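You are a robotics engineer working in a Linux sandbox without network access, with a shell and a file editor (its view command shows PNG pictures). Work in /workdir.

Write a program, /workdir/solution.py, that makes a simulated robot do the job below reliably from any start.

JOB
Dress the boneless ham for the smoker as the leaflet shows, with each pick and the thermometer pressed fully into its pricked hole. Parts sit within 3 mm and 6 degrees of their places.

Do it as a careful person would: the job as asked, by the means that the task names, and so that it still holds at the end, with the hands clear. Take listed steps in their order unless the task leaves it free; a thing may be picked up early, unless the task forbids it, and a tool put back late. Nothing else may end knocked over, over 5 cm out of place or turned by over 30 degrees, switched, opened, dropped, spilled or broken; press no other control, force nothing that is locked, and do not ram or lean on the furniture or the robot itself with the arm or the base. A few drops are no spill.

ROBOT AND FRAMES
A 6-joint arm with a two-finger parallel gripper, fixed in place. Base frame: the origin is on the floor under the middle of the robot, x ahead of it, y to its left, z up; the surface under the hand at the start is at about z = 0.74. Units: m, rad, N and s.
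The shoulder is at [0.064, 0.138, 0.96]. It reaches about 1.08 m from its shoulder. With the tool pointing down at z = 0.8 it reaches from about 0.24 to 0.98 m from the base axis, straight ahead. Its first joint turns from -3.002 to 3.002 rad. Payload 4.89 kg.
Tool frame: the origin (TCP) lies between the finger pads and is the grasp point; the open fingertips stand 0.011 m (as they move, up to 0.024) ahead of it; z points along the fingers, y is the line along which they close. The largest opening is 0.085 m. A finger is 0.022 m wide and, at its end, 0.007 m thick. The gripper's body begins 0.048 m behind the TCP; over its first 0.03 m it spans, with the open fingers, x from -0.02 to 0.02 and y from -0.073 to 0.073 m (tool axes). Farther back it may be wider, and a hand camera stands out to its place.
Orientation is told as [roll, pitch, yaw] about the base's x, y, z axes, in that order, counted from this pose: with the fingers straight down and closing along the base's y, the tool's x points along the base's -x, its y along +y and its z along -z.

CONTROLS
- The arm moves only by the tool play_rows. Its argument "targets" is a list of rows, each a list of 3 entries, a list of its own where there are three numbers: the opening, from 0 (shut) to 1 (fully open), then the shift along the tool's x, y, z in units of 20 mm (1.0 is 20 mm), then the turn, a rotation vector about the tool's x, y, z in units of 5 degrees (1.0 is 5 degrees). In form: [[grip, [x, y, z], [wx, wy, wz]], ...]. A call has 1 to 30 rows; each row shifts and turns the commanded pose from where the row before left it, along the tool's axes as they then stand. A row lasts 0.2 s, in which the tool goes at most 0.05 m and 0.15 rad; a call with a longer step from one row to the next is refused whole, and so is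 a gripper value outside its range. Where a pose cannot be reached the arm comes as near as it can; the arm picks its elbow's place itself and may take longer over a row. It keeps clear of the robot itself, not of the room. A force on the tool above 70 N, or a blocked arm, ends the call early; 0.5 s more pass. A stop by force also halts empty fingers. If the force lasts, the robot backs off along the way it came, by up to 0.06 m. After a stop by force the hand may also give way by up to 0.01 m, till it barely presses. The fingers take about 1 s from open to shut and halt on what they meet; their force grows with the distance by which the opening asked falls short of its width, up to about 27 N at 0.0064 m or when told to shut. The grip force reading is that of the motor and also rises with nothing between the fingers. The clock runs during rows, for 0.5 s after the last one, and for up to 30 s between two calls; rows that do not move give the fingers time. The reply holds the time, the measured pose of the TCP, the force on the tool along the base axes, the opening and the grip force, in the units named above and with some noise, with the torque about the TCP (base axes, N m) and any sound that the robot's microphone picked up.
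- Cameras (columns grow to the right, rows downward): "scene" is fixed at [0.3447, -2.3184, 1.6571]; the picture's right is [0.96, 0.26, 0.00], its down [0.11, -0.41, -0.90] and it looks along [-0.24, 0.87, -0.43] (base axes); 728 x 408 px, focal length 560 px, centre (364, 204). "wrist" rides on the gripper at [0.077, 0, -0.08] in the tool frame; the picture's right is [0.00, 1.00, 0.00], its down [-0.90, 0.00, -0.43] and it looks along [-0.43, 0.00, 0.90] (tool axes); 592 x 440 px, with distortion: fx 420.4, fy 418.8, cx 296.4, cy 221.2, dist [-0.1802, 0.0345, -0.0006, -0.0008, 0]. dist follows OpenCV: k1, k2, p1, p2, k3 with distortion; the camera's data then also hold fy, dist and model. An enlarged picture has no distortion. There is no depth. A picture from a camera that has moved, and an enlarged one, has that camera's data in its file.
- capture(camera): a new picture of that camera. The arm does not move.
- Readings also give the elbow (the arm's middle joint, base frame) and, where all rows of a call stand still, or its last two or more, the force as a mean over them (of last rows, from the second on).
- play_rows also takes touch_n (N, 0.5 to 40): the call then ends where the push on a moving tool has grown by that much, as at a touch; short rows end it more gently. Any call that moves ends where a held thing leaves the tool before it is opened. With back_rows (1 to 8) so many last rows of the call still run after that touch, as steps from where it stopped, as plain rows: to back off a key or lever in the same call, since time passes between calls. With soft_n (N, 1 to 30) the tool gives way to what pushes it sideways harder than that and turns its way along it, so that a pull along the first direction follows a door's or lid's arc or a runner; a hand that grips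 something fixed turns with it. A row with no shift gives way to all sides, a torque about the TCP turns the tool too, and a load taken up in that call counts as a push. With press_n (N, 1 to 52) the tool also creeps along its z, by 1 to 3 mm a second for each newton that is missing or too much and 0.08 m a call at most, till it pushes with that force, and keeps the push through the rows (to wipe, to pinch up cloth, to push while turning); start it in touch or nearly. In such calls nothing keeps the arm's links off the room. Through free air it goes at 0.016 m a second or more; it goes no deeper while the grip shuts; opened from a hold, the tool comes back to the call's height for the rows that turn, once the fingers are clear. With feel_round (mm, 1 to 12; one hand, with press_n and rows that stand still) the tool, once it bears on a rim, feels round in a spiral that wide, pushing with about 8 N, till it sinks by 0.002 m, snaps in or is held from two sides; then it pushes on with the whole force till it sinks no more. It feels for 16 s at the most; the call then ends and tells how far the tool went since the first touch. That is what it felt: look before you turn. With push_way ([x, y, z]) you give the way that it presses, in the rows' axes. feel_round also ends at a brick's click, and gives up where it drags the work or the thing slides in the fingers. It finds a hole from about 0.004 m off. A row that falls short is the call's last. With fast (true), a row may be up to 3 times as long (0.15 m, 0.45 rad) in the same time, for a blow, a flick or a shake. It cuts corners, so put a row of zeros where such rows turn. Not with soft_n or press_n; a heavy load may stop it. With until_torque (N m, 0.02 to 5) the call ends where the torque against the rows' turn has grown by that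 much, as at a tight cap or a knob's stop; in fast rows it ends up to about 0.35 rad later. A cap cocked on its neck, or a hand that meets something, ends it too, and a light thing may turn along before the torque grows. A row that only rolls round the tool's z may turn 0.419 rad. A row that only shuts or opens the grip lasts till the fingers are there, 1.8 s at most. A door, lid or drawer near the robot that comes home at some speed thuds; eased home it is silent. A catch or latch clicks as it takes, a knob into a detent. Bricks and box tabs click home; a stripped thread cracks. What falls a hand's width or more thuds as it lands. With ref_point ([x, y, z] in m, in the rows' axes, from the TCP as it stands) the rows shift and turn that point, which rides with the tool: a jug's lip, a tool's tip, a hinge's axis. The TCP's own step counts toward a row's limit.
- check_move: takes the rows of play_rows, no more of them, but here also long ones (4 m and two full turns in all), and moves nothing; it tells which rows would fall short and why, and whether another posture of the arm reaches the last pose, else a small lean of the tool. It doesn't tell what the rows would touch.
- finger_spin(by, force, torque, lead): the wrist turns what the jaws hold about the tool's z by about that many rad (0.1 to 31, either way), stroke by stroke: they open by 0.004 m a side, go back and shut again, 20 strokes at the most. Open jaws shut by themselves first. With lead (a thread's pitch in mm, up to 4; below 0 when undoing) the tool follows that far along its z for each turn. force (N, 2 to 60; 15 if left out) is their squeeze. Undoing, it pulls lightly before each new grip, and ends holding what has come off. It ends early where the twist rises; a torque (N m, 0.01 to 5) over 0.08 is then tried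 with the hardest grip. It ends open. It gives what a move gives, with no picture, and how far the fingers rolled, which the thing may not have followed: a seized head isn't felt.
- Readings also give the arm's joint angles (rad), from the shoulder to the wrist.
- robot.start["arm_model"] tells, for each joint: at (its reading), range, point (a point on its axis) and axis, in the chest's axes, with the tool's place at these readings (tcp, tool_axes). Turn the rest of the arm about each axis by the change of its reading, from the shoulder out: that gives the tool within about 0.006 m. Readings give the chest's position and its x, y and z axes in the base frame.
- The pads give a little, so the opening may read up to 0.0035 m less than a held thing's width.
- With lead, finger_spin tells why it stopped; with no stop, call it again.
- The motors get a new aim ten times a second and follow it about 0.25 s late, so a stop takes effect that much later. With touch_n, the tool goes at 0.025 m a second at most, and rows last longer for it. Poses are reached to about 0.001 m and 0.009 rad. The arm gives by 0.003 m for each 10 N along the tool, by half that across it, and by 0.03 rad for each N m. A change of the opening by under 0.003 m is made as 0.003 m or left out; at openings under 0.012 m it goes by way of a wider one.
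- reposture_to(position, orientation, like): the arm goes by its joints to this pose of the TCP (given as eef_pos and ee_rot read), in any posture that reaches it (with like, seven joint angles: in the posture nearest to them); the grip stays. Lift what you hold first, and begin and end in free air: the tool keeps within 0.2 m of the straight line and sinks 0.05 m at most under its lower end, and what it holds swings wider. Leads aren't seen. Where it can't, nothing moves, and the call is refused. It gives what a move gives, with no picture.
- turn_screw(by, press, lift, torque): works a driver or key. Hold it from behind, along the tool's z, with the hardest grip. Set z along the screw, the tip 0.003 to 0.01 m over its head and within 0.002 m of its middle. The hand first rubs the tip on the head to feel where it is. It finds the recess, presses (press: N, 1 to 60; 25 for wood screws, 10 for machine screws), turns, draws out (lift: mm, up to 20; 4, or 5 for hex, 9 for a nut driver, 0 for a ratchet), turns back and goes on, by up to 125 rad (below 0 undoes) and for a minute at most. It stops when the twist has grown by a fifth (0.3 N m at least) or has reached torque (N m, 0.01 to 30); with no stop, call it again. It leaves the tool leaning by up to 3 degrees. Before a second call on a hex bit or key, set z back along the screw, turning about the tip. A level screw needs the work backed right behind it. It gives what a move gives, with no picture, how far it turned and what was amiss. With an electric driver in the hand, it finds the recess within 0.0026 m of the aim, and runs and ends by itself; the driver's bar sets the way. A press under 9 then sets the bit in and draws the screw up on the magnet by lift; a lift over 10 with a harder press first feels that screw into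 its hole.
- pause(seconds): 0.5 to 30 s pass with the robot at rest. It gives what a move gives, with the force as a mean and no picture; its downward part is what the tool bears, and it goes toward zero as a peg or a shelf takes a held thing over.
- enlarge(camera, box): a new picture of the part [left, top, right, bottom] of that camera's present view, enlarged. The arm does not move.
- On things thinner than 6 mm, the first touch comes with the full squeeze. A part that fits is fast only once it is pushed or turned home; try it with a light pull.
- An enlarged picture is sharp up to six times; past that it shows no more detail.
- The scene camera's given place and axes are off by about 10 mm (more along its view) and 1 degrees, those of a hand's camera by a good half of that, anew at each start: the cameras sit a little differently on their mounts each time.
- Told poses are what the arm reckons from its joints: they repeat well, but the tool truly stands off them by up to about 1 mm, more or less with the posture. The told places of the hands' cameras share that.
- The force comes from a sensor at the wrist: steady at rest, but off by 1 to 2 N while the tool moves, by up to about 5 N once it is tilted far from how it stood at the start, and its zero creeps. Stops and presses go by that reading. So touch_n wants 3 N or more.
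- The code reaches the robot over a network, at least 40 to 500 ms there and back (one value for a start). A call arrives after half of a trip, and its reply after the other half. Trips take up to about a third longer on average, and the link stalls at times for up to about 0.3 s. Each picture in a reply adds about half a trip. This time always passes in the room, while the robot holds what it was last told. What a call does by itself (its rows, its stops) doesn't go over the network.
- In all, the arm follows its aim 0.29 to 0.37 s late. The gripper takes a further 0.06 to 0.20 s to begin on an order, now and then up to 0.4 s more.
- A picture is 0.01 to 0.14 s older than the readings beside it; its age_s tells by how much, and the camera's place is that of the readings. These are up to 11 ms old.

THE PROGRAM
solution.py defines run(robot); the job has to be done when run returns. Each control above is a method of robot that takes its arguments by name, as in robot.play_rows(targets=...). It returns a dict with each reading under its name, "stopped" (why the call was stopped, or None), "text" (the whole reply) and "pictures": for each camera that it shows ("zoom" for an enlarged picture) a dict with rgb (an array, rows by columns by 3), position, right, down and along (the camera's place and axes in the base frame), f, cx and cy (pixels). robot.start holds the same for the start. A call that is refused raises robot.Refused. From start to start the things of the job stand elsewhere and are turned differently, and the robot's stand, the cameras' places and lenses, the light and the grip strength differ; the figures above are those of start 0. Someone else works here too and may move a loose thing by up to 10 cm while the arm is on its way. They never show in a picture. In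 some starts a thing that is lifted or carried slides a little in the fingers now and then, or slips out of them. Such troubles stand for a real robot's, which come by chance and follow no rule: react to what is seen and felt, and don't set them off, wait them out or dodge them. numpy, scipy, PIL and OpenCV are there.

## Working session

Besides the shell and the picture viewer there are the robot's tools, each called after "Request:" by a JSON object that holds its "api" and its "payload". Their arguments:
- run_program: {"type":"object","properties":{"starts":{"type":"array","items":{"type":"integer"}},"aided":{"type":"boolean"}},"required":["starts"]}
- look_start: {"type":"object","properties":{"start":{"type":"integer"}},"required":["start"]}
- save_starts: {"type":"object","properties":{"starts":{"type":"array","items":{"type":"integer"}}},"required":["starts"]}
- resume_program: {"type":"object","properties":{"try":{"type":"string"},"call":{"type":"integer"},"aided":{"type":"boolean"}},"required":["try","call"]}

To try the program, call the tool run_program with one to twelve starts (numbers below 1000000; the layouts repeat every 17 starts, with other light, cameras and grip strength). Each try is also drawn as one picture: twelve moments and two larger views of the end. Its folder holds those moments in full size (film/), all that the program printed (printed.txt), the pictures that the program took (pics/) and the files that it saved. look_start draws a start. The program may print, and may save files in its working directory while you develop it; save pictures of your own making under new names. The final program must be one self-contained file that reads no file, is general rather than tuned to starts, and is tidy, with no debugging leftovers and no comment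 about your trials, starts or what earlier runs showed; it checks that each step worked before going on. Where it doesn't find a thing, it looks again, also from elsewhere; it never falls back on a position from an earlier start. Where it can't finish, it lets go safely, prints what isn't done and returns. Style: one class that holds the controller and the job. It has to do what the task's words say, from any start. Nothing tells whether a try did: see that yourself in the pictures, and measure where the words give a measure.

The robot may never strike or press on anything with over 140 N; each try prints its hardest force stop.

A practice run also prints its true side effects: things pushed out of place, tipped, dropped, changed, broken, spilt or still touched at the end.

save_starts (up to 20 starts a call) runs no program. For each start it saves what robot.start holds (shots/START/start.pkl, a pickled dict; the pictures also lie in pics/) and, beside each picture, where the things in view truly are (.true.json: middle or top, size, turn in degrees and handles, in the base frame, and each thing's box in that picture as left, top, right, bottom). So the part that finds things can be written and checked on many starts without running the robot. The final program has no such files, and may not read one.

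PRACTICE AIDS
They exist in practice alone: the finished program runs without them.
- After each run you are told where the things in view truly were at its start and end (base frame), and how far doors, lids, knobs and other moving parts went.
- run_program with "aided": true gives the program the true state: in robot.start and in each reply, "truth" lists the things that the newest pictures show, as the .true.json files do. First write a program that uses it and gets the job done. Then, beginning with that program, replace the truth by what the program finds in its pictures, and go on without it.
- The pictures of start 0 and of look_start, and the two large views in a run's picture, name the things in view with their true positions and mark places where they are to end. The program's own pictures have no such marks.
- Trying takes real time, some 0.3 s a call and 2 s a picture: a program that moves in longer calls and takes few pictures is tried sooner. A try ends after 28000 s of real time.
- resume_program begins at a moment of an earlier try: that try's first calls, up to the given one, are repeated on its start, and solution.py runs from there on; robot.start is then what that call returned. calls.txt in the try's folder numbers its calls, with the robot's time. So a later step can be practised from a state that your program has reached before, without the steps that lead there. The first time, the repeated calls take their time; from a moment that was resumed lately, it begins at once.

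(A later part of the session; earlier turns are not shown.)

```bash
cd /workdir && cat src/00_head.py src/10_move.py
```

```text
"""Dress the ham as the leaflet shows: four pineapple rings round the diagonal holes, a cherry
pick through each, four kumquat picks in the outer holes, then the thermometer in the middle.

Everything is found with the hand camera, which is first calibrated on the ham's pricked holes.
Lengths are in metres, angles in radians.
"""
import itertools
from types import SimpleNamespace as Record

import cv2
import numpy as np
from scipy.optimize import least_squares
from scipy.spatial import ConvexHull
from scipy.spatial.transform import Rotation

MM = 0.001
DEG = np.pi / 180
EX, EY, UP = np.eye(3)

# The hand: its axes when pointing down, the line of its fingers, its largest opening and its camera's nominal mount.
TOOL_DOWN = np.diag([-1.0, 1.0, -1.0])
FINGERS = np.array([0.0, 0.0, 1.0])
WIDEST = 85 * MM
LENS = np.array([77, 0, -80]) * MM
LENS_AXES = Rotation.from_euler("YZ", [-25.5, 90], degrees=True).as_matrix()
TABLE_HEIGHT = 0.74

# The ham's holes about the middle of its top, and the leaflet's steps with the holes they use.
HAM_HOLES = np.array([[0, 0, 0], [41.5, 41.5, 0], [-41.5, 41.5, 0], [41.5, -41.5, 0],
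                      [-41.5, -41.5, 0], [0, 76, 0], [83, 0, 0], [-83, 0, 0], [0, -76, 0]]) * MM
HAM_TOP = 102 * MM
STEPS = [("ring", (1, 2, 3, 4)), ("cherry", (1, 2, 3, 4)), ("kumquat", (5, 6, 7, 8)),
         ("thermometer", (0,))]

# The carving board with its two racks and its block (x, y and z spans, z from the table).
BOARD_BOXES = np.array([[[-380, 380], [-150, 150], [-30, 12]], [[179, 211], [-109, 109], [-30, 52]],
                        [[244, 276], [-109, 109], [-30, 52]], [[317, 353], [-18, 18], [-30, 66]]]) * MM
RACK_HOLES = np.array([[x, y, 52] for x in (195, 260) for y in (-90, -30, 30, 90)]
                      + [[335, 0, 66]]) * MM

# Where the arm keeps out, about the board: the window's wall with its sill, the back wall and its shelf.
WALLS = np.array([[[-1500, -610], [-2000, 2000], [-300, 1500]], [[-2000, 2000], [490, 1500], [-300, 1500]],
                  [[-2000, 2000], [280, 1500], [690, 1500]]]) * MM

# The leaflet on its stand: width, length and slope.
LEAFLET = (0.42, 0.32, 55 * DEG)

# Parts as solids round an axis that runs from the head (fruit, dial) to the point:
# (form, from, to, radius, bore).
SHAPES = {kind: [(form, *(MM * np.array(size))) for form, *size in pieces] for kind, pieces in {
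    "ring": [("rod", -5.8, 5.8, 34.5, 14.5)],
    "cherry": [("ball", -11, 11, 11, 0), ("rod", -25.3, -12, 6, 0), ("spike", 10, 46, 1.7, 0)],
    "kumquat": [("ball", -14.7, 14.7, 11, 0), ("rod", -29.3, -16, 6, 0), ("spike", 14, 50, 1.7, 0)],
    "thermometer": [("rod", -5.5, 6, 21, 0), ("rod", 6, 50, 5, 0), ("spike", 50, 100, 1.7, 0)],
}.items()}
POINT = 6 * MM

# How far from the head's centre a part's lowest point lies when it is home, and its hole's mouth.
SEAT = {"ring": 6 * MM, "cherry": 10 * MM, "kumquat": 14 * MM, "thermometer": 50 * MM}
CROWN = {"cherry": 26 * MM, "kumquat": 30 * MM, "thermometer": 6 * MM}
KNOB_REST = {"cherry": 20 * MM, "kumquat": 24 * MM}
PICKS = ("cherry", "kumquat")

# Where parts can be gripped: (name, place on the axis, width, skews of the jaws, reluctance).
HEAD_SKEWS, END_SKEWS = (0, -10, 10, -22, 22, -35, 35), (-90, 90, -86, 86, -82, 82, -78, 78)
GRIPS = {"ring": [("head", 0, 69.5, (0,), 0)],
         "cherry": [("head", 0, 22, HEAD_SKEWS, 0), ("knob", -20, 12, (0,), 2), ("ends", 10, 71, END_SKEWS, 2)],
         "kumquat": [("head", 0, 22, HEAD_SKEWS, 0), ("knob", -24, 12, (0,), 2), ("ends", 10, 79, END_SKEWS, 2)],
         "thermometer": [("head", 0, 42, (0,), 0), ("stem", 24, 10, (0,), 1), ("stem", 36, 10, (0,), 2)]}

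# What can be done with a part: set it in, turn it in the jaws first, lay it down elsewhere, or only push it.
PLACE, PIVOT, LAY_DOWN, SWEEP = range(4)

# The gap that counts as free air, the gap that counts as a touch, and the way in to a grip.
FAR, TOUCH, HOVER = 30 * MM, 1 * MM, 65 * MM


def unit(v):
    return v / np.maximum(np.linalg.norm(v, axis=-1, keepdims=True), 1e-12)


def turn(vector):
    return Rotation.from_rotvec(vector).as_matrix()


def angle_between(a, b):
    return float(np.arccos(np.clip(a @ b, -1, 1)))


def shortest_turn(a, b):
    return turn(unit(np.cross(a, b)) * angle_between(a, b))


def heading(yaw, dip=0.0):
    """Unit vectors with this bearing that point this far below the level."""
    yaw, dip = np.broadcast_arrays(yaw, dip)
    return np.stack([np.cos(yaw) * np.cos(dip), np.sin(yaw) * np.cos(dip), -np.sin(dip)], -1)


def bearing(v):
    return np.arctan2(v[..., 1], v[..., 0])


def across(axis):
    """Two unit vectors square to the axis and to each other; the first is level if it can be."""
    first = unit(np.cross(axis, UP if abs(axis[2]) < 0.99 else EX))
    return first, np.cross(axis, first)


def hand_axes(yaw, pitch=0.0):
    return turn(np.multiply.outer(yaw, UP)) @ turn(np.multiply.outer(pitch, EY)) @ TOOL_DOWN


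def ramp(values, low, high):
    return np.clip((values - low) / (high - low), 0, 1)


def box_corners(spans):
    return np.array(list(itertools.product(*spans)), float)


def hull_planes(points):
    return np.unique(ConvexHull(points).equations.round(7), axis=0).astype(np.float32)


def convex_solid(points):
    return Record(planes=hull_planes(points), low=points.min(0), high=points.max(0))


def gap_to(planes, points):
    """How far points are outside a convex solid, at least (below zero: inside)."""
    return (points @ planes[:, :3].T + planes[:, 3]).max(-1)


def ray_entry(planes, origin, rays):
    """Where rays enter a convex solid, in multiples of their length; infinite where they miss."""
    rate = rays @ planes[:, :3].T
    rate[np.abs(rate) < 1e-9] = 1e-9
    meet = -(planes[:, :3] @ origin + planes[:, 3]).astype(np.float32) / rate
    near = np.where(rate < 0, meet, -np.inf).max(-1)
    far = np.where(rate > 0, meet, np.inf).min(-1)
    return np.where((near < far) & (near > 0), near, np.inf)


def finger_reach(opening):
    """How far the fingertips stand ahead of the TCP; they swing on links of 57.5 mm."""
    return np.sqrt((57.5 * MM) ** 2 - (opening / 2 - 5.7 * MM) ** 2) - 33 * MM


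def hand_blocks(opening):
    """The hand as eight-cornered blocks in tool axes: pads first, then fingers, links and body."""
    half, tip = opening / 2 / MM, finger_reach(opening) / MM
    knuckle = (61 + 0.1 * half, -66 - 0.55 * half)

    def prism(depth, quad):
        return np.array([[x, y, z] for x in (-depth, depth) for y, z in quad])

    one_side = [prism(11, [(half, tip - 38), (half, tip), (half + 6.8, tip - 38), (half + 6.8, tip)]),
                prism(10, [(half + 6, tip - 38), (half + 6, tip - 6), (half + 12.7, tip - 38),
                           (half + 12, tip - 6)]),
                prism(13.5, [(half + 1, tip - 50), (half + 1, tip - 37), (half + 31, tip - 55),
                             (half + 27, tip - 43)]),
                prism(17, [(7, -80), (half + 1, tip - 48), knuckle, (half + 31, tip - 53)])]
    blocks = [block * [1, side, 1] for block in one_side for side in (1, -1)]
    blocks += [prism(20, [(-43, -105), (-22, -49), (43, -105), (22, -49)]),
               box_corners([(-36, 36), (-36, 36), (-190, -103)]),
               box_corners([(-54, -31), (-14, 14), (-121, -83)]),
               np.array([[x, y, z] for y in (-14, 14)
                         for x, z in [(37, -118), (86, -80), (37, -126), (100, -108)]]),
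               np.array([[x, y, z] for y in (-14, 14)
                         for x, z in [(63, -92), (86, -80), (74, -116), (100, -104)]])]
    return [block * MM for block in blocks]


def block_skin(corners, spacing):
    """Points spread over the faces of an eight-cornered block."""
    cube = corners.reshape(2, 2, 2, 3)
    counts = [int(np.linalg.norm(np.diff(cube, axis=k), axis=-1).max() / spacing) + 2 for k in range(3)]
    grid = box_corners([np.linspace(0, 1, n) for n in counts])
    grid = grid[((grid == 0) | (grid == 1)).any(1)]
    share = np.stack([1 - grid, grid], -1)
    return np.einsum("ni,nj,nk,ijkd->nd", share[:, 0], share[:, 1], share[:, 2], cube)


def part_length(part):
    """From the centre of a part's head to its far end."""
    return SHAPES[part.kind][-1][2]


def part_tip(part):
    return part.at + part_length(part) * part.axis


def moved(part, at, axes):
    return Record(kind=part.kind, at=at + axes @ part.at, axis=axes @ part.axis)


def part_gap(part, points):
    """About how far points are outside a part (below zero: inside)."""
    offset = points - part.at
    along = offset @ part.axis
    out = np.sqrt(np.maximum((offset ** 2).sum(-1) - along ** 2, 0))
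    gaps = []
    for form, low, high, radius, bore in SHAPES[part.kind]:
        middle, half = (low + high) / 2, (high - low) / 2
        if form == "ball":
            gaps.append((np.hypot((along - middle) / half, out / radius) - 1) * radius)
        else:
            if form == "spike":
                radius = radius * np.minimum((high - along) / POINT, 1)
            side = np.maximum(out - radius, bore - out) if bore else out - radius
            gaps.append(np.maximum(side, np.abs(along - middle) - half))
    return np.min(gaps, 0)


def part_skin(part, spacing=3 * MM):
    """Points spread over a part's surface."""
    first, second = across(part.axis)
    points = []
    for form, low, high, radius, bore in SHAPES[part.kind]:
        for share in np.linspace(-1, 1, int((high - low) / spacing) + 2):
            r = radius * np.sqrt(1 - share ** 2) if form == "ball" else radius
            radii = np.arange(r, bore, -2 * spacing) if abs(share) == 1 and r else [r]
            for r in radii:
                angle = np.linspace(0, 2 * np.pi, int(2 * np.pi * r / spacing) + 1, endpoint=False)[:, None]
                points.append(part.axis * ((low + high) + share * (high - low)) / 2
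                              + r * (np.cos(angle) * first + np.sin(angle) * second))
    return part.at + np.vstack(points)


def part_outline(part, eye):
    """Points on the edges that a part shows to this eye, and their normals."""
    axis = part.axis
    first, second = across(axis)
    toward = eye - part.at - axis * ((eye - part.at) @ axis)
    found = []
    for form, low, high, radius, bore in SHAPES[part.kind]:
        if form == "ball":
            stretch = radius * np.eye(3) + ((high - low) / 2 - radius) * np.outer(axis, axis)
            seen_from = np.linalg.solve(stretch, eye - part.at)
            far = np.linalg.norm(seen_from)
            one, two = across(seen_from / far)
            angle = np.linspace(0, 2 * np.pi, 48, endpoint=False)[:, None]
            limb = seen_from / far ** 2 + np.sqrt(1 - far ** -2) * (np.cos(angle) * one + np.sin(angle) * two)
            found.append((limb @ stretch, (np.cos(angle) * two - np.sin(angle) * one) @ stretch))
            continue
        lean = radius / max(np.linalg.norm(toward), 1e-9)
        for side in (1, -1) if lean < 1 else ():
            out = lean * unit(toward) + side * np.sqrt(1 - lean ** 2) * np.cross(axis, unit(toward))
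            along = np.arange(low + MM, high - (POINT if form == "spike" else MM), 1.6 * MM)[:, None]
            found.append((along * axis + radius * out, np.tile(axis, (len(along), 1))))
            if form == "spike":
                share = np.linspace(0.3, 0.85, 6)[:, None]
                found.append((high * axis + share * (radius * out - POINT * axis),
                              np.tile(POINT * axis - radius * out, (len(share), 1))))
        if form == "rod":
            for along, r in itertools.product((low, high), (radius, bore) if bore else (radius,)):
                angle = np.linspace(0, 2 * np.pi, int(12 + r / (0.6 * MM)), endpoint=False)[:, None]
                found.append((along * axis + r * (np.cos(angle) * first + np.sin(angle) * second),
                              np.cos(angle) * second - np.sin(angle) * first))
    offsets, tangents = (np.vstack(x) for x in zip(*found))
    points = part.at + offsets
    rays = unit(eye - points)
    steps = np.r_[0.7, 1.5, 2.5, 4:30:2, 30:112:4][:, None, None] * MM
    shown = part_gap(part, points + steps * rays).min(0) > -0.15 * MM
    return points[shown], unit(np.cross(tangents, rays))[shown]


def overlaps(part, kind, centre):
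    """Whether a head of this kind at this centre would be the same thing as the part, or inside it."""
    if part.kind == kind:
        return np.linalg.norm(part.at - centre) < {"ring": 10, "thermometer": 40}.get(kind, 15) * MM
    return kind != "ring" and part_gap(part, centre) < 2 * MM


def gaps_to(things, points):
    """The least gap, up to FAR, between each row of points and these solids or parts."""
    flat = points.reshape(-1, 3)
    gaps = np.full(len(flat), FAR, np.float32)
    least, most = flat.min(0) - FAR, flat.max(0) + FAR
    for thing in things:
        solid = hasattr(thing, "planes")
        ends = [thing.low, thing.high] if solid else [thing.at, part_tip(thing)]
        rim = 0 if solid else 35 * MM
        low, high = np.min(ends, 0) - rim, np.max(ends, 0) + rim
        if (low < most).all() and (high > least).all():
            near = np.flatnonzero(flat[:, 2] < high[2] + FAR)
            near = near[((flat[near] > low - FAR) & (flat[near] < high + FAR)).all(1)]
            gaps[near] = np.minimum(gaps[near], gap_to(thing.planes, flat[near]) if solid
                                    else part_gap(thing, flat[near]))
    return gaps.reshape(points.shape[:-1]).min(-1)


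def crowding(fixed, loose, own):
    """The cost of the hand's gaps to fixed things, to other parts and to the part that it is after."""
    cost = np.maximum(4 - fixed / MM, 0) ** 2 / 5 + np.clip(4 - loose / MM, 0, 3) ** 2 / 2 + 8 * (loose < TOUCH)
    return np.where((fixed > TOUCH) & (own > TOUCH), cost, np.inf)


def carried(at, axes, points):
    """Points given in tool axes, for each of many poses of the tool."""
    return (at[:, None] + points @ axes.transpose(0, 2, 1)).astype(np.float32)


def climb(score, start, spread, rng, count=600, rounds=6):
    """Random search from a start, narrowing round the best tries; gives the best and its score."""
    middle, spread = np.array(start, float), np.array(spread, float)
    for _ in range(rounds):
        tries = middle + spread * rng.standard_normal((count, len(middle)))
        tries[0] = middle
        scores = score(tries)
        order = np.argsort(-scores)[:count // 25]
        middle, spread = tries[order[0]], np.maximum(tries[order].std(0), 0.35 * spread)
    return middle, float(scores[order[0]])


def spaced(scored, least, apart):
    """The (place, score) pairs over a least score, best first, without those close to a better one."""
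    kept = []
    for at, score in sorted(scored, key=lambda pair: -pair[1]):
        if score > least and all(np.linalg.norm(at - other) > apart for other, _ in kept):
            kept.append((at, score))
    return kept


class Trouble(Exception):
    """A step did not go as planned."""


class HamDresser:
    """The controller and the job."""

    def __init__(self, robot):
        self.robot = robot
        self.rng = np.random.default_rng(0)
        self.snaps = 0
        self.read(robot.start)
        self.learn_arm(robot.start)
        self.aim, self.aim_axes, self.asked = self.at, self.axes, WIDEST
        self.mount, self.told_shift, self.lens_axes = np.zeros(6), np.zeros(3), np.eye(3)
        self.wood = None
        self.hands = {}
        self.solids = {}
        self.loose = []
        self.home = {}
        self.held = None
        self.tries = self.setbacks = self.surveys = 0

    # ---------------------------------------------------------------- the arm and the hand

    def read(self, reply):
        self.at = np.array(reply["eef_pos"], float)
        self.axes = Rotation.from_euler("xyz", reply["ee_rot"]).as_matrix() @ TOOL_DOWN
        self.force = np.array(reply["ft_force"], float)
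        self.opening = reply["grip_width"]
        self.squeeze = reply["finger_force"]
        self.stopped = reply["stopped"]
        self.snaps += "snap" in reply["text"]

    def learn_arm(self, start):
        """Takes the arm's link lengths and joint ranges from its model."""
        model = start["arm_model"]
        point, axis = np.array(model["point"]), np.array(model["axis"])
        upper, fore = np.linalg.norm(np.cross(point[[3, 4]] - point[[1, 3]], axis[1]), axis=1)
        self.arm = Record(pivot=np.array(start["chest position"]) + point[0] @ np.array(start["chest axes"]),
                          offset=(point[5] - point[0]) @ axis[1], upper=upper, fore=fore,
                          wrist=abs((point[6] - point[5]) @ axis[5]), tool=(model["tcp"] - point[5]) @ axis[6],
                          most_roll=model["range"][6][1], most_bend=model["range"][3][1])

    def posture(self, at, way):
        """Where the arm's joints stand with the TCP at this place and the fingers pointing this way."""
        arm = self.arm
        wrist = at - arm.tool * way
        flat = wrist - arm.pivot
        radius = np.hypot(flat[..., 0], flat[..., 1])
        pan = np.arctan2(flat[..., 1], flat[..., 0]) - np.arcsin(np.minimum(arm.offset / radius, 1))
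        ahead, side = heading(pan), heading(pan + np.pi / 2)
        link = unit(np.cross(way, side))
        knuckle = wrist - arm.wrist * link
        out, high = ((knuckle - arm.pivot) * ahead).sum(-1), (knuckle - arm.pivot)[..., 2]
        span = np.hypot(out, high)
        bend = np.arccos(np.clip((span ** 2 - arm.upper ** 2 - arm.fore ** 2) / (2 * arm.upper * arm.fore), -1, 1))
        lift = np.arctan2(high, out) + np.arctan2(arm.fore * np.sin(bend), arm.upper + arm.fore * np.cos(bend))
        elbow, cuff = arm.pivot + arm.upper * heading(pan, -lift), knuckle - arm.offset * side
        within_range = (radius > arm.offset + 0.08) & (out > 0.05) & (bend > 0.4) & (bend < arm.most_bend - 0.15)
        clear_of_mast = np.maximum(pan - 0.42, 0) * (lift - np.pi / 2 - 0.18) < 0.025
        wrist_open = (way * side).sum(-1) > -0.8
        return Record(joints=np.stack([wrist, knuckle, (knuckle + cuff) / 2, cuff, (3 * cuff + elbow) / 4], -2),
                      link=link, reachable=within_range & clear_of_mast & wrist_open)

    def roll_of(self, at, axes):
        """The angle of the arm's last joint at these poses."""
        link = self.posture(at, axes[..., 2]).link
        return np.arctan2((link * axes[..., 1]).sum(-1), -(link * axes[..., 0]).sum(-1))

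    def reachable(self, at, axes):
        """Which poses the arm can take, with its wrist clear of the fixed things."""
        posture = self.posture(at, axes[..., 2])
        good = posture.reachable & (np.abs(self.roll_of(at, axes)) < self.arm.most_roll - 0.08)
        for solid in self.solids.values():
            good &= gap_to(solid.planes, posture.joints).min(-1) > 75 * MM
        return good

    def hand_model(self, opening):
        """The hand's blocks as planes, and points on them, sparse and dense."""
        key = round(opening / MM)
        if key not in self.hands:
            blocks = hand_blocks(key * MM)
            spacings = np.array([3] * 4 + [6] * 2 + [8] * 3 + [14, 9, 9, 9]) * MM
            sparse, dense = (np.vstack([block_skin(block, scale * spacing) for block, spacing in zip(blocks, spacings)])
                             for scale in (4, 1))
            self.hands[key] = Record(planes=[hull_planes(block) for block in blocks], sparse=sparse, dense=dense)
        return self.hands[key]

    def obstacles(self, loose=True):
        return [*self.solids.values(), *self.home.values(), *(self.loose if loose else [])]

    def clearance(self, at, axes, opening=None):
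        """The least gap at each pose between anything known and the hand, as it is or empty at this opening."""
        skin = self.hand_model(max(self.opening, self.asked) if opening is None else opening).dense
        if self.held and opening is None:
            skin = np.vstack([skin, part_skin(self.held)])
        return gaps_to(self.obstacles(), carried(at, axes, skin))

    def play(self, places, axes, **options):
        """Takes the tool through these poses, one a row; tells whether it got to the end."""
        for first in range(0, len(places), 30):
            rows = []
            for at, now in zip(places[first:first + 30], axes[first:first + 30]):
                spin = Rotation.from_matrix(self.aim_axes.T @ now).as_rotvec()
                rows.append([float(self.asked / WIDEST), ((at - self.aim) @ self.aim_axes / (20 * MM)).tolist(),
                             (spin / (5 * DEG)).tolist()])
                self.aim, self.aim_axes = at, now
            self.read(self.robot.play_rows(targets=rows, **options))
            if self.stopped or np.linalg.norm(self.at - self.aim) > 3 * MM + 0.4 * MM * np.linalg.norm(self.force):
                self.aim, self.aim_axes = self.at, self.axes
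                return False
        return True

    def settle(self):
        """Comes to rest in free air, and counts further moves from where the tool then is."""
        self.read(self.robot.pause(seconds=0.5))
        self.aim, self.aim_axes = self.at, self.axes

    def line(self, at, axes=None, step=20 * MM):
        """Poses on a straight line from the present aim."""
        spin = np.zeros(3) if axes is None else Rotation.from_matrix(self.aim_axes.T @ axes).as_rotvec()
        count = int(max(np.linalg.norm(at - self.aim) / step, np.linalg.norm(spin) / 0.1)) + 1
        shares = np.arange(1, count + 1)[:, None] / count
        return self.aim + shares * (at - self.aim), self.aim_axes @ turn(shares * spin)

    def move(self, at, axes=None, step=20 * MM):
        """A straight move that is not meant to meet anything."""
        self.move_along(*self.line(at, axes, step))

    def feel(self, at, axes=None, force=6.0, step=5 * MM):
        """A slow straight move that ends at a touch; tells whether it met nothing."""
        return self.play(*self.line(at, axes, step), touch_n=force)

    def lift(self, way=UP, height=HOVER):
        """Draws the hand straight back, slowly at first."""
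        rises = np.r_[2, 5, 9, 15, 24:height / MM - 5:12, height / MM][:, None] * MM
        self.move_along(self.aim + rises * way, np.tile(self.aim_axes, (len(rises), 1, 1)))

    def move_along(self, places, axes):
        """Follows these poses and comes to rest; where it is stopped, it backs off the way it came."""
        way = [(self.aim, self.aim_axes), *zip(places, axes)]
        if self.play([*places, places[-1], places[-1]], [*axes, axes[-1], axes[-1]]):
            return
        if self.stopped or np.linalg.norm(self.at - places[-1]) > 15 * MM:
            trouble = Trouble(self.stopped or "the arm fell short")
            got_to = np.argmin([np.linalg.norm(at - self.at) + 0.1 * np.linalg.norm(now - self.axes) for at, now in way])
            self.play(*self.line(*way[max(got_to - 3, 0)]))
            raise trouble

        self.asked = float(np.clip(opening, 0, WIDEST))
        for _ in range(3):
            if self.play([self.aim] * 2, [self.aim_axes] * 2):
                return

    def swing(self, start, end):
        """Poses on an arc round the arm's foot, with the last joint turning within its range."""
        flat = np.array([start[0], end[0]]) - self.arm.pivot
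        ends = np.c_[np.hypot(flat[:, 0], flat[:, 1]), np.arctan2(flat[:, 1], flat[:, 0]), flat[:, 2],
                     [self.roll_of(*start), self.roll_of(*end)], [start[1][:, 2], end[1][:, 2]]]

        def poses(shares):
            values = ends[0] + shares[:, None] * (ends[1] - ends[0])
            at = self.arm.pivot + values[:, :1] * heading(values[:, 1]) + values[:, 2:3] * UP
            way = unit(values[:, 4:])
            link = self.posture(at, way).link
            x = -np.cos(values[:, 3:4]) * link - np.sin(values[:, 3:4]) * np.cross(way, link)
            return at, np.stack([x, np.cross(way, x), way], -1)

        fine = np.linspace(0, 1, 60)
        at, axes = poses(fine)
        spins = Rotation.from_matrix(axes[:-1].transpose(0, 2, 1) @ axes[1:]).magnitude()
        rows = np.r_[0, np.cumsum(np.maximum(np.linalg.norm(np.diff(at, axis=0), axis=1) / 0.045, spins / 0.135) + 1e-6)]
        return poses(np.interp(np.linspace(0, rows[-1], int(rows[-1]) + 2)[1:], rows, fine))

    def ease(self, at):
        """The level direction in which the arm gets to this place more easily."""
        outward = (at - self.arm.pivot) * [1, 1, 0]
        return unit(outward) * np.sign(0.55 - np.linalg.norm(outward))

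    def route(self, at, axes, rise, pull):
        """Poses that lead up, round and down to a pose, drawn into easier reach; with no rise, directly there."""
        stops = [(self.aim, self.aim_axes), (at, axes)]
        if rise is not None:
            top = max(self.aim[2], at[2]) + rise
            stops[1:1] = [(np.r_[place[:2], top] + pull * self.ease(place), now) for place, now in stops]
        legs = []
        for start, end in zip(stops, stops[1:]):
            if np.linalg.norm(end[0] - start[0]) > MM or end[1] is not start[1]:
                legs += [self.swing(start, end), (end[0][None], end[1][None])]
        return [np.concatenate(x) for x in zip(*legs or [(at[None], axes[None])])]

    def travel(self, at, axes):
        """Goes to a pose in free air, on as high a way as it takes to stay clear."""
        wanted = self.clearance(np.array([self.aim, at]), np.array([self.aim_axes, axes])).min() - 2 * MM
        ways = [(rise, pull) for pull in (0, 0.08, 0.18) for rise in (0, 0.03, 0.06, 0.1, 0.15, 0.2)]
        routes = []
        for way in [(None, 0)] * bool(wanted > 25 * MM) + ways:
            places, turns = self.route(at, axes, *way)
            strained = np.flatnonzero(~self.reachable(places, turns))
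            if len(strained) and (strained[-1] > 2 or self.reachable(self.aim, self.aim_axes)):
                continue
            between = (places + np.vstack([self.aim, places[:-1]])) / 2
            gap = min(self.clearance(places, turns).min(), self.clearance(between, turns).min())
            if gap >= min(wanted, 5 * MM):
                routes.append((gap, places, turns))
            if gap >= wanted:
                break
        if not routes:
            raise Trouble("there is no clear way for the arm")
        self.move_along(*max(routes, key=lambda route: route[0])[1:])
```

```bash
cd /workdir && cat src/30_look.py; cat dev.py
```

```text
    # ---------------------------------------------------------------- looking round

    def picture(self):
        """A picture from the hand's camera; further moves count from the pose that it gives."""
        view = self.make_view(self.robot.capture(camera="wrist")["pictures"]["wrist"])
        self.aim, self.aim_axes = self.at, self.axes
        if self.wood is not None:
            self.aim, self.aim_axes = view.tool_at, view.tool_axes
            self.prepare(view)
        return view

    def look(self, target, offset, roll=None):
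        """A picture of a point from this offset, or from the nearest side that the arm can get to."""
        roll = np.clip(self.roll_of(self.aim, self.aim_axes), -2, 2) if roll is None else roll
        spins = turn(np.arange(0, 360, 10)[:, None] * DEG * UP)
        easier = self.ease(target + offset) + 0.3 * UP
        for pull in np.arange(0, 0.4, 0.025):
            eye = target + offset + pull * easier
            along = unit(target - eye)
            axes = np.array([*across(along), along]).T @ spins @ LENS_AXES.T
            at = eye - axes @ LENS
            cost = 3 * np.arccos(-axes[:, 2, 2]) ** 2 + np.abs(self.roll_of(at, axes) - roll)
            for best in np.argsort(cost):
                pose = at[best:best + 1], axes[best:best + 1]
                if self.reachable(at[best] + [[0, 0, 0], [0, 0, 0.03]], axes[best]).all() and self.clearance(*pose)[0] > 28 * MM:
                    self.travel(at[best], axes[best])
                    return self.picture()
        raise Trouble("there is no place to look from")

    def search_ham(self):
        """Looks down along arcs round the arm's foot, from the start outward, till the ham shows."""
        start = bearing(self.at - self.arm.pivot)
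        for far, turned in itertools.product((0.6, 0.75, 0.45), np.array([0, 30, -30, 60, -60, 90, -90]) * DEG):
            if not turned or -30 * DEG < start + turned < 80 * DEG:
                spot = np.r_[(self.arm.pivot + far * heading(start + turned))[:2], TABLE_HEIGHT]
                view = self.look(spot, 0.53 * UP, roll=0)
                if self.find_ham(view):
                    return view
        raise Trouble("the ham is not to be seen")

    def on_board(self, x, y, z=0.0):
        return self.placed(self.board, np.array([[x, y, z]]))[0]

    def find_work_place(self):
        """Finds the ham, calibrates the camera on it, and finds the board, the leaflet and the parts."""
        views = [self.search_ham()]
        self.table = TABLE_HEIGHT
        self.board = np.r_[self.ham.at[:2], self.ham.yaw]
        self.leaflet = np.r_[self.on_board(0, 0.17)[:2], self.ham.yaw]
        self.model_fixed_things()
        axes = turn(UP * self.ham.yaw)
        for attempt in range(3):
            for offset, roll in [((0, 0.03, 0.24), 0), ((0.07, -0.03, 0.23), -1.5), ((-0.07, -0.03, 0.23), 1.5),
                                 ((0, -0.16, 0.2), 0)]:
                views.append(self.look(self.ham.at, axes @ offset + 0.03 * attempt * UP, roll))
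            wide = self.survey_views(attempt)
            views += wide
            if self.calibrate(views):
                for view in views:
                    self.place_view(view)
                if self.find_board(wide) > 0.3:
                    break
        else:
            raise Trouble("the ham's holes and the racks can't be made out")
        self.find_leaflet(wide)
        self.model_fixed_things()
        self.find_wood(wide)
        self.loose = self.find_parts([self.prepare(view) for view in views[1:]])

    def survey_views(self, variant):
        """Pictures that cover the board and the table round it; each variant has them from other places."""
        shift, lean = (0.07 * heading(self.board[2] + k * variant) * min(variant, 1) for k in (2.4, 4.0))
        views = []
        for x, y, from_x, from_y in [(-0.3, -0.07, 0, -0.03), (-0.3, 0.07, -0.03, 0.03), (0.1, 0.07, 0.05, 0.02),
                                     (0.2275, 0.06, 0, 0.04), (0.42, 0.05, 0.02, 0), (0.42, -0.1, 0.03, -0.02),
                                     (0.2275, -0.09, 0, -0.04), (0.05, -0.12, 0.05, -0.06)]:
            offset = turn(UP * self.board[2]) @ [from_x, from_y, 0.42]
            views.append(self.look(self.on_board(x, y) + shift, offset + lean, roll=0))
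        return views

    def survey(self):
        self.surveys += 1
        self.loose = self.find_parts(self.survey_views(self.surveys))

    def close_views(self, part, count):
        """Pictures of a part from sides that lie well apart and that nothing fixed hides it from."""
        skin = part_skin(part, 6 * MM)
        ways = heading(*box_corners([self.board[2] + np.arange(0, 360, 30) * DEG, np.array([-80, -68, -56]) * DEG]).T)
        middle = (part.at + part_tip(part)) / 2
        worth = []
        for eye in middle + 0.24 * ways:
            rays = (skin - eye).astype(np.float32)
            hidden = np.min([ray_entry(solid.planes, eye, rays) for solid in self.solids.values()], 0) < 0.985
            far = np.linalg.norm((eye - self.arm.pivot)[:2])
            worth.append(1 - hidden.mean() - 2 * max(abs(far - 0.55) - 0.17, 0))
        worth = np.array(worth) + 0.03 * self.rng.random(len(ways))
        views = []
        for _ in range(count):
            views.append(self.look(middle, 0.24 * ways[worth.argmax()]))
            worth -= 0.7 * np.maximum(1 - np.linalg.norm(ways - unit(views[-1].at - middle), axis=1) / 0.75, 0)
        return views

    def examine(self, part):
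        """Looks closely at a loose part and its neighbours; gives the part as it now lies, and the pictures."""
        views = self.close_views(part, 3)
        found = self.find_parts(views, part.at)
        unseen = [other for other in self.loose if np.linalg.norm(other.at - part.at) > 0.03
                  and not any(overlaps(new, other.kind, other.at) for new in found)
                  and self.may_be_there(views, other)]
        self.loose = []
        for kind, holes in STEPS:
            self.loose += [other for other in found + unseen if other.kind == kind][:len(self.missing(kind, holes))]
        same = [new for new in found if new.kind == part.kind]
        if not same:
            raise Trouble(f"the {part.kind} is no longer there")
        return self.rested(min(same, key=lambda new: np.linalg.norm(new.at - part.at))), views

    def rested(self, part):
        """A nearly level ring that seems sunk into its support is taken to lie flat on it."""
        solids = list(self.solids.values())
        if part.kind == "ring" and abs(part.axis[2]) > 0.975 and gaps_to(solids, part_skin(part)[None])[0] < -1.5 * MM:
            above = part.at + 15 * MM * UP
            drop = min(ray_entry(solid.planes, above, -UP[None])[0] for solid in solids)
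            if drop < 24 * MM:
                part.at, part.axis = above + (SEAT["ring"] - drop) * UP, -UP
        return part

    def may_be_there(self, views, part):
        """False where the pictures show a part's place well, and it is empty."""
        showing = [view for view in views if self.visible(view, part_skin(part, 8 * MM)).mean() > 0.6]
        return len(showing) < 2 or self.refit(showing, part, 1.5 * MM, 3 * DEG).match > 0.25

    def seen_near(self, view, part, shifts, turns):
        """The part where one picture shows it, after about these shifts and turns at most."""
        freedom = np.array([np.r_[shift, 0, 0, 0] for shift in shifts] + [np.r_[0, 0, 0, spin] for spin in turns])
        return self.search_edges([view], part, freedom)

    def see_held(self, give):
        """The held part as a new picture shows it, in tool axes, with how well it matches.

        One picture tells little of distance, so the part is taken to have slid along the given line, if at all.
        """
        view = self.picture()
        part, jaws = moved(self.held, view.tool_at, view.tool_axes), view.tool_axes[:, 1]
        sight, lean = unit(part.at - view.at), (8 if part.kind in PICKS else 3) * DEG
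        firm = unit(np.cross(jaws, view.tool_axes @ give))
        found = self.seen_near(view, part, [3 * MM * np.cross(sight, jaws), 0.7 * MM * jaws, 0.7 * MM * sight],
                               [lean * jaws, 0.6 * lean * np.cross(jaws, part.axis)])
        found.at = found.at - sight * ((found.at - part.at) @ firm) / (sight @ firm)
        fit = self.fit_edges([view], found, MM, 2 * MM, firm, jaws)
        return moved(fit, -view.tool_at @ view.tool_axes, view.tool_axes.T), found.match

    def find_released(self, part, hole):
        """Where the part just let go at this hole has come to rest."""
        view = self.picture()
        seat = self.holes[hole] + SEAT[part.kind] * UP
        ahead = unit((seat - view.at) * [1, 1, 0])
        aside, half = np.cross(UP, ahead), (part.at[2] - seat[2]) / 2 * UP
        if part.kind == "ring":
            found = self.seen_near(view, Record(kind="ring", at=seat, axis=-UP), [2 * MM * ahead, 2 * MM * aside], [])
        else:
            found = self.seen_near(view, Record(kind=part.kind, at=seat + half, axis=-UP),
                                   [half, MM * aside, 0.3 * MM * ahead], [DEG * ahead, DEG * aside])
        fit = self.fit_edges([view], found, MM, 2 * MM, UP if part.kind == "ring" else ahead)
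        if found.match > 0.3 and self.hole_reached(fit, [hole]) is not None:
            self.loose.append(fit)
            return fit
        self.loose.append(part)
        return self.examine(part)[0]

    def inspect(self):
        """Checks in two pictures that all that was placed is still so; what is not counts as loose again."""
        self.asked = WIDEST
        views = [self.look(self.ham.at, turn(UP * self.ham.yaw) @ [x, -0.04, 0.25]) for x in (-0.09, 0.09)]
        for (kind, hole), part in list(self.home.items()):
            fit = self.refit(views, part, MM, 2 * DEG)
            off = fit.at - self.holes[hole] - SEAT[kind] * UP
            if fit.match < 0.25 or np.linalg.norm(off[:2]) > 2.5 * MM or abs(off[2]) > 3.5 * MM:
                del self.home[kind, hole]
                self.loose.append(part)


import pickle, time, traceback, copy, os
np.set_printoptions(precision=1, suppress=True, linewidth=200)
LOG, PICS, STATES = [], [], {}
OFF = {'ring': 0, 'cherry': .01, 'kumquat': .01, 'thermometer': .047}
class Proxy:
    n = 0; truth = []; t = 0
    def __init__(s, robot): s.r = robot; s.start = robot.start; s.Refused = robot.Refused
    def __getattr__(s, name):
        def call(**k):
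            o = getattr(s.r, name)(**k); Proxy.n += 1; Proxy.t = o.get('time_s', Proxy.t)
            if name == 'capture': Proxy.truth = o.get('truth') or []
            if o['stopped'] and 'tool changed' not in o['stopped']: print('  stop:', o['stopped'][:90], 'F', np.array(o['ft_force']))
            for l in o['text'].split('\n'):
                if 'heard' in l: print('  !!', l[:60])
            return o
        return call
def print(*a): LOG.append(f'{Proxy.n} ' + ' '.join(str(x) for x in a))
def terr(p):
    c = p.at + p.axis * OFF[p.kind]; T = [t for t in Proxy.truth if p.kind in t['name']]
    if not T: return ''
    t = min(T, key=lambda t: np.linalg.norm(t['centre'] - c))
    return f"err {(c - t['centre']) * 1000} dtilt {angle_between(p.axis, -UP) / DEG - t['tilt']:.0f} tilt {t['tilt']}"
class Dev(HamDresser):
    tag = ''
    def state(s): return copy.deepcopy({k: v for k, v in vars(s).items() if k not in ('robot', 'hands', 'rng')})
    def make_view(s, pic):
        PICS.append(dict(n=Proxy.n, pic={k: v for k, v in pic.items() if k != 'rgb'}, p=s.at.copy(), R=s.axes.copy(), w=s.opening, truth=Proxy.truth))
        return HamDresser.make_view(s, pic)
    def find_work_place(s):
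        HamDresser.find_work_place(s); print('found', [p.kind[:2] + f'{p.merit:.1f}' for p in s.loose], 'table', round(s.table * 1000, 1))
    def find_board(s, v):
        q = HamDresser.find_board(s, v); print('board q', round(q, 2)); return q
    def survey(s):
        HamDresser.survey(s); print('survey', [p.kind[:2] + f'{p.merit:.1f}' for p in s.loose])
    def advance(s, kind, holes):
        STATES[Proxy.n] = s.state(); print('== advance', kind, holes, f't={Proxy.t:.0f}'); return HamDresser.advance(s, kind, holes)
    def examine(s, part):
        STATES[Proxy.n] = s.state()
        p, v = HamDresser.examine(s, part); print('examine', p.kind, f'm{p.match:.2f} M{p.merit:.2f}', terr(p), 'moved', (p.at - part.at) * 1000); return p, v
    def take(s, part, g, views):
        a = part.axis @ g.axes
        print('take', part.kind, f'cost {g.cost:.1f}', 'DPL'[g.use], f'w {g.width*1000:.0f} open {g.opening*1000:.0f} lean {np.arctan2(a[0],a[2])/DEG:.0f} ay {a[1]:.2f} tilt {angle_between(g.axes[:,2],-UP)/DEG:.0f}', 'blocked' if g.blockers else '')
        HamDresser.take(s, part, g, views); print(f'  last look {s.last:.2f} held w {s.opening*1000:.1f} asked {s.asked*1000:.1f} f {s.squeeze:.1f}')
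    def set_grip(s, w):
        HamDresser.set_grip(s, w)
        if s.tag == 'close': s.steps += f' {w*1000:.1f}>{s.opening*1000:.1f}:{s.squeeze:.1f}'
    def close_jaws(s, k, w):
        s.tag = 'close'; s.steps = ''; HamDresser.close_jaws(s, k, w); s.tag = ''; print('  grips', s.steps)
    def sweep(s, part, q): STATES[Proxy.n] = s.state(); print('sweep', part.kind, (q.end - q.start) * 1000, len(q.blockers)); HamDresser.sweep(s, part, q)
    def see_held(s, give):
        STATES[Proxy.n] = s.state()
        b = s.held; h, q = HamDresser.see_held(s, give)
        print(f'measure m {q:.2f} lean {np.arctan2(h.axis[0],h.axis[2])/DEG:.0f}', 'dat', (h.at - b.at) * 1000, 'dtip', (part_tip(h) - part_tip(b)) * 1000, terr(moved(h, s.aim, s.aim_axes))); return h, q
    def seen_near(s, *a):
        p = HamDresser.seen_near(s, *a); s.last = p.match; return p
    fits = None
    def refit(s, v, g, *a):
        p = HamDresser.refit(s, v, g, *a)
        if s.fits is not None: s.fits.append(f'{p.kind[0]}{p.match:.2f}{(p.at - g.at) * 1000}')
        return p
    skip = (); troubles = 0
    def choose_part(s, kind): return HamDresser.choose_part(s, kind)
    def recover(s):
        s.troubles += 1
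        if s.troubles > MAXT: raise Abort()
        HamDresser.recover(s)
    def do_steps(s):
        mine = [st for st in STEPS if st[0] not in s.skip]; rest = [st for st in STEPS if st[0] in s.skip]
        STEPS[:] = mine + rest; s.n_mine = len(mine); HamDresser.do_steps(s)
    def inspect(s):
        STATES[Proxy.n] = s.state()
        n = len(s.home); s.fits = []; HamDresser.inspect(s); print('inspect', n, '->', len(s.home), ' '.join(s.fits)); s.fits = None
        if s.skip and not any(s.missing(*st) for st in STEPS[:s.n_mine]): raise Abort()
    def find_released(s, part, hole):
        STATES[Proxy.n] = s.state()
        p = HamDresser.find_released(s, part, hole); print('released', f'm{s.last:.2f}', 'off', (p.at - s.holes[hole] - SEAT[p.kind] * UP) * 1000, 'letgo', (part.at - s.holes[hole] - SEAT[p.kind] * UP) * 1000, terr(p)); return p
    def go_exactly(s, at, axes):
        HamDresser.go_exactly(s, at, axes)
    def pivot(s): print('pivot'); HamDresser.pivot(s)
    def lay_down(s): print('lay down'); HamDresser.lay_down(s)
    def press_home(s, part, hole):
        print('press', f'proud {(part.at[2]-s.holes[hole][2]-SEAT[part.kind])*1000:.1f}'); HamDresser.press_home(s, part, hole)
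    def feel(s, at, axes=None, force=6.0, step=5 * MM):
        r = HamDresser.feel(s, at, axes, force, step)
        print('  feel', force, r, (s.at - at) * 1000, 'F', s.force)
        return r
MAXT = 10
ONLY = {}
class Abort(BaseException): pass
def run(robot):
    s = Dev(Proxy(robot)); t0 = time.time()
    for k, v in ONLY.items():
        if np.linalg.norm(np.array(k) - s.at) < 0.002: Dev.skip = v
    try: s.dress()
    except BaseException: print(traceback.format_exc()[-900:])
    finally:
        print('end', f't={Proxy.t:.0f} real {time.time()-t0:.0f} cpu {time.process_time():.0f}')
        pickle.dump(dict(pics=PICS, states=STATES), open('log.pkl', 'wb')); open('log.txt', 'w').write('\n'.join(LOG) + '\n')
```

```bash
cd /workdir && ls runs | tail -30; for r in runs/022* runs/023* runs/024* runs/025* runs/026*; do echo "== $r"; cut -c1-900 $r/printed.txt | head -14; done
```

```text
018_start13
018_start14
018_start16
018_start2
018_start3
018_start5
018_start6
018_start7
018_start8
018_start9
019_start6
020_start0
020_start6
021_start11
021_start14
021_start18
021_start20
021_start21
021_start25
021_start27
021_start28
021_start29
021_start32
021_start4
021_start6
022_start20
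023_start20
024_start14
025_start14
026_start20
== runs/022_start20
start 287.2 36.0 0.2 [0.4, -0.9, 0.4] 
grip 22 288.7 22.0 0.1 [0.1, -0.4, 0.2] 
time_s: 290.5
eef_pos: [0.5221, 0.2223, 0.768]
ee_rot: [0.036, 0.005, -1.492]
ft_force: [0.4, -0.5, 0.5]
mean force: [0.33, -0.28, 0.64]
wrist_torque: [0.08, 0.05, 0.03]
grip_width: 0.0191
finger_force: 25.8
joint angles: [0.183, 0.45, 0.0, 2.154, 2.639, 1.569, 1.676]
elbow: [0.2401, 0.0399, 1.3429]
joints allow a turn about the tool's z of: [1.396, -4.712]
chest position: [0.0, 0.0001, 0.96]
== runs/023_start20
start 287.2 36.0 0.2 [0.4, -0.9, 0.4] [0.12, 0.06, 0.03] 
move (0, 0, -2) 288.7 36.0 0.0 [-0.1, -0.2, 0.3] [0.03, -0.03, 0.03] 
grip 22 290.0 22.0 0.1 [-0.5, -0.3, 0.0] [0.04, -0.09, 0.03] 
grip 18.7 292.1 20.9 8.1 [-0.1, -0.4, 0.2] [0.05, -0.04, 0.02] 
pause 293.3 20.9 8.3 [0.1, 0.2, 0.5] [-0.03, -0.01, 0.03] 
pause 294.4 20.9 7.4 [0.0, -0.3, -0.1] [0.04, -0.03, 0.03] 
grip 30 295.6 29.5 0.1 [0.0, -0.3, -0.2] [0.05, -0.02, 0.03] 
move (0, 0, 2) 296.9 29.5 0.2 [-0.2, -0.2, 0.0] [0.04, -0.04, 0.03] 
grip 23.5 298.2 23.8 0.1 [0.3, -0.4, 0.2] [0.07, 0.03, 0.03] 
grip 20.3 299.3 18.4 26.7 [0.2, -0.3, 0.8] [0.05, 0.02, 0.03] 
pause 300.4 20.2 0.0 [0.2, -0.1, 0.0] [0.02, 0.02, 0.03] 
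pause 301.5 20.2 0.1 [0.1, 0.0, 0.2] [0.01, 0.01, 0.03] 
pause 302.6 20.2 0.1 [-0.1, -0.4, 0.4] [0.07, -0.02, 0.03] 
== runs/024_start14
 69.0>69.4:0.8(1.4) p>69.4:1.4(1.3)
 68.5>69.0:1.4(2.0) p>69.0:1.5(1.3)
 68.0>68.6:2.2(1.3) p>68.6:1.6(1.3)
 67.5>68.3:2.5(1.3) p>68.3:3.0(1.3)
 67.0>64.7:28.7(1.4) p>67.5:2.9(1.3)
 67.0>67.1:4.5(1.4) p>67.1:4.1(1.3)
 67.0>67.1:3.4(1.4) p>67.1:4.1(1.3)
 66.5>71.8:1.5(1.8)* p>67.5:3.2(1.3)
 66.5>67.5:3.4(1.3) p>67.5:3.6(1.3)
 66.5>67.5:3.5(1.3) p>67.5:3.5(1.3)
 66.0>66.7:4.7(2.0)* p>66.7:3.0(1.3)
 66.0>66.3:4.6(1.3) p>66.3:5.0(1.3)
 65.5>66.3:3.6(1.3) p>66.3:4.4(1.3)
 65.5>66.3:4.7(1.4) p>66.3:4.7(1.2)
== runs/025_start14
[0.2481, 0.645, 0.7703] [-0.017, 0.0, 1.829] [-0.2, 0.4, 0.4]
 67.0>67.5:5.1(1.3) p>67.5:5.0(1.3) 66.0>67.1:4.3(2.3)* p>67.1:2.4(1.3) 65.7>66.3:4.9(1.8) p>66.3:5.1(1.3) 65.7>66.3:5.1(1.4) p>66.3:5.4(1.3) z 0.7741
 67.0>67.5:2.2(1.3) p>67.5:1.8(1.4) 66.0>71.4:1.6(1.7)* p>66.7:2.8(1.3) 65.7>66.7:3.5(1.3) p>66.7:3.8(1.3) 65.7>66.7:3.7(1.4) p>66.7:4.2(1.3) z 0.7723
 67.0>67.5:1.6(2.2)* p>67.5:2.0(1.3) 66.0>66.3:3.9(1.8) p>66.3:4.1(1.3) 65.7>66.3:4.7(1.3) p>66.3:5.2(1.3) 65.7>66.7:3.2(2.0)* p>66.3:3.5(1.3) z 0.7712
 67.0>64.4:27.6(1.4) p>67.9:1.8(1.3) 66.0>66.7:6.8(1.6) p>66.7:5.7(1.3) 65.7>66.7:6.5(1.3) p>66.7:6.8(1.4) 65.7>67.9:3.9(2.0)* p>66.3:5.1(1.3) z 0.7699
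 67.0>67.9:2.5(1.4) p>67.9:2.0(1.3) 66.0>67.5:3.2(2.1)* p>75.7:0.1(1.3) 65.7>71.4:1.6(1.9)* p>66.7:4.5(1.3) 65.7>66.7:4.2(1.4) p>66.7:3.6(1.3) z 0.768
== runs/026_start20
 23.5>23.0:0.1(1.5)
Traceback (most recent call last):
  File "solution.py", line 24, in run
    grip(23.5); nl(); poll(20.3,22); grip(30); grip(22); nl(); poll(18.7,22)
                      ~~~~^^^^^^^^^
  File "solution.py", line 22, in poll
    show('',r)
    ~~~~^^^^^^
  File "solution.py", line 4, in show
    st['line']+=f" {tag}>{r['grip_width']*1000:.1f}:{r['finger_force']}({r['time_s']-st['t']:.1f}){'*' if r['stopped'] else ''}"; st['t']=r['time_s']; return r
```

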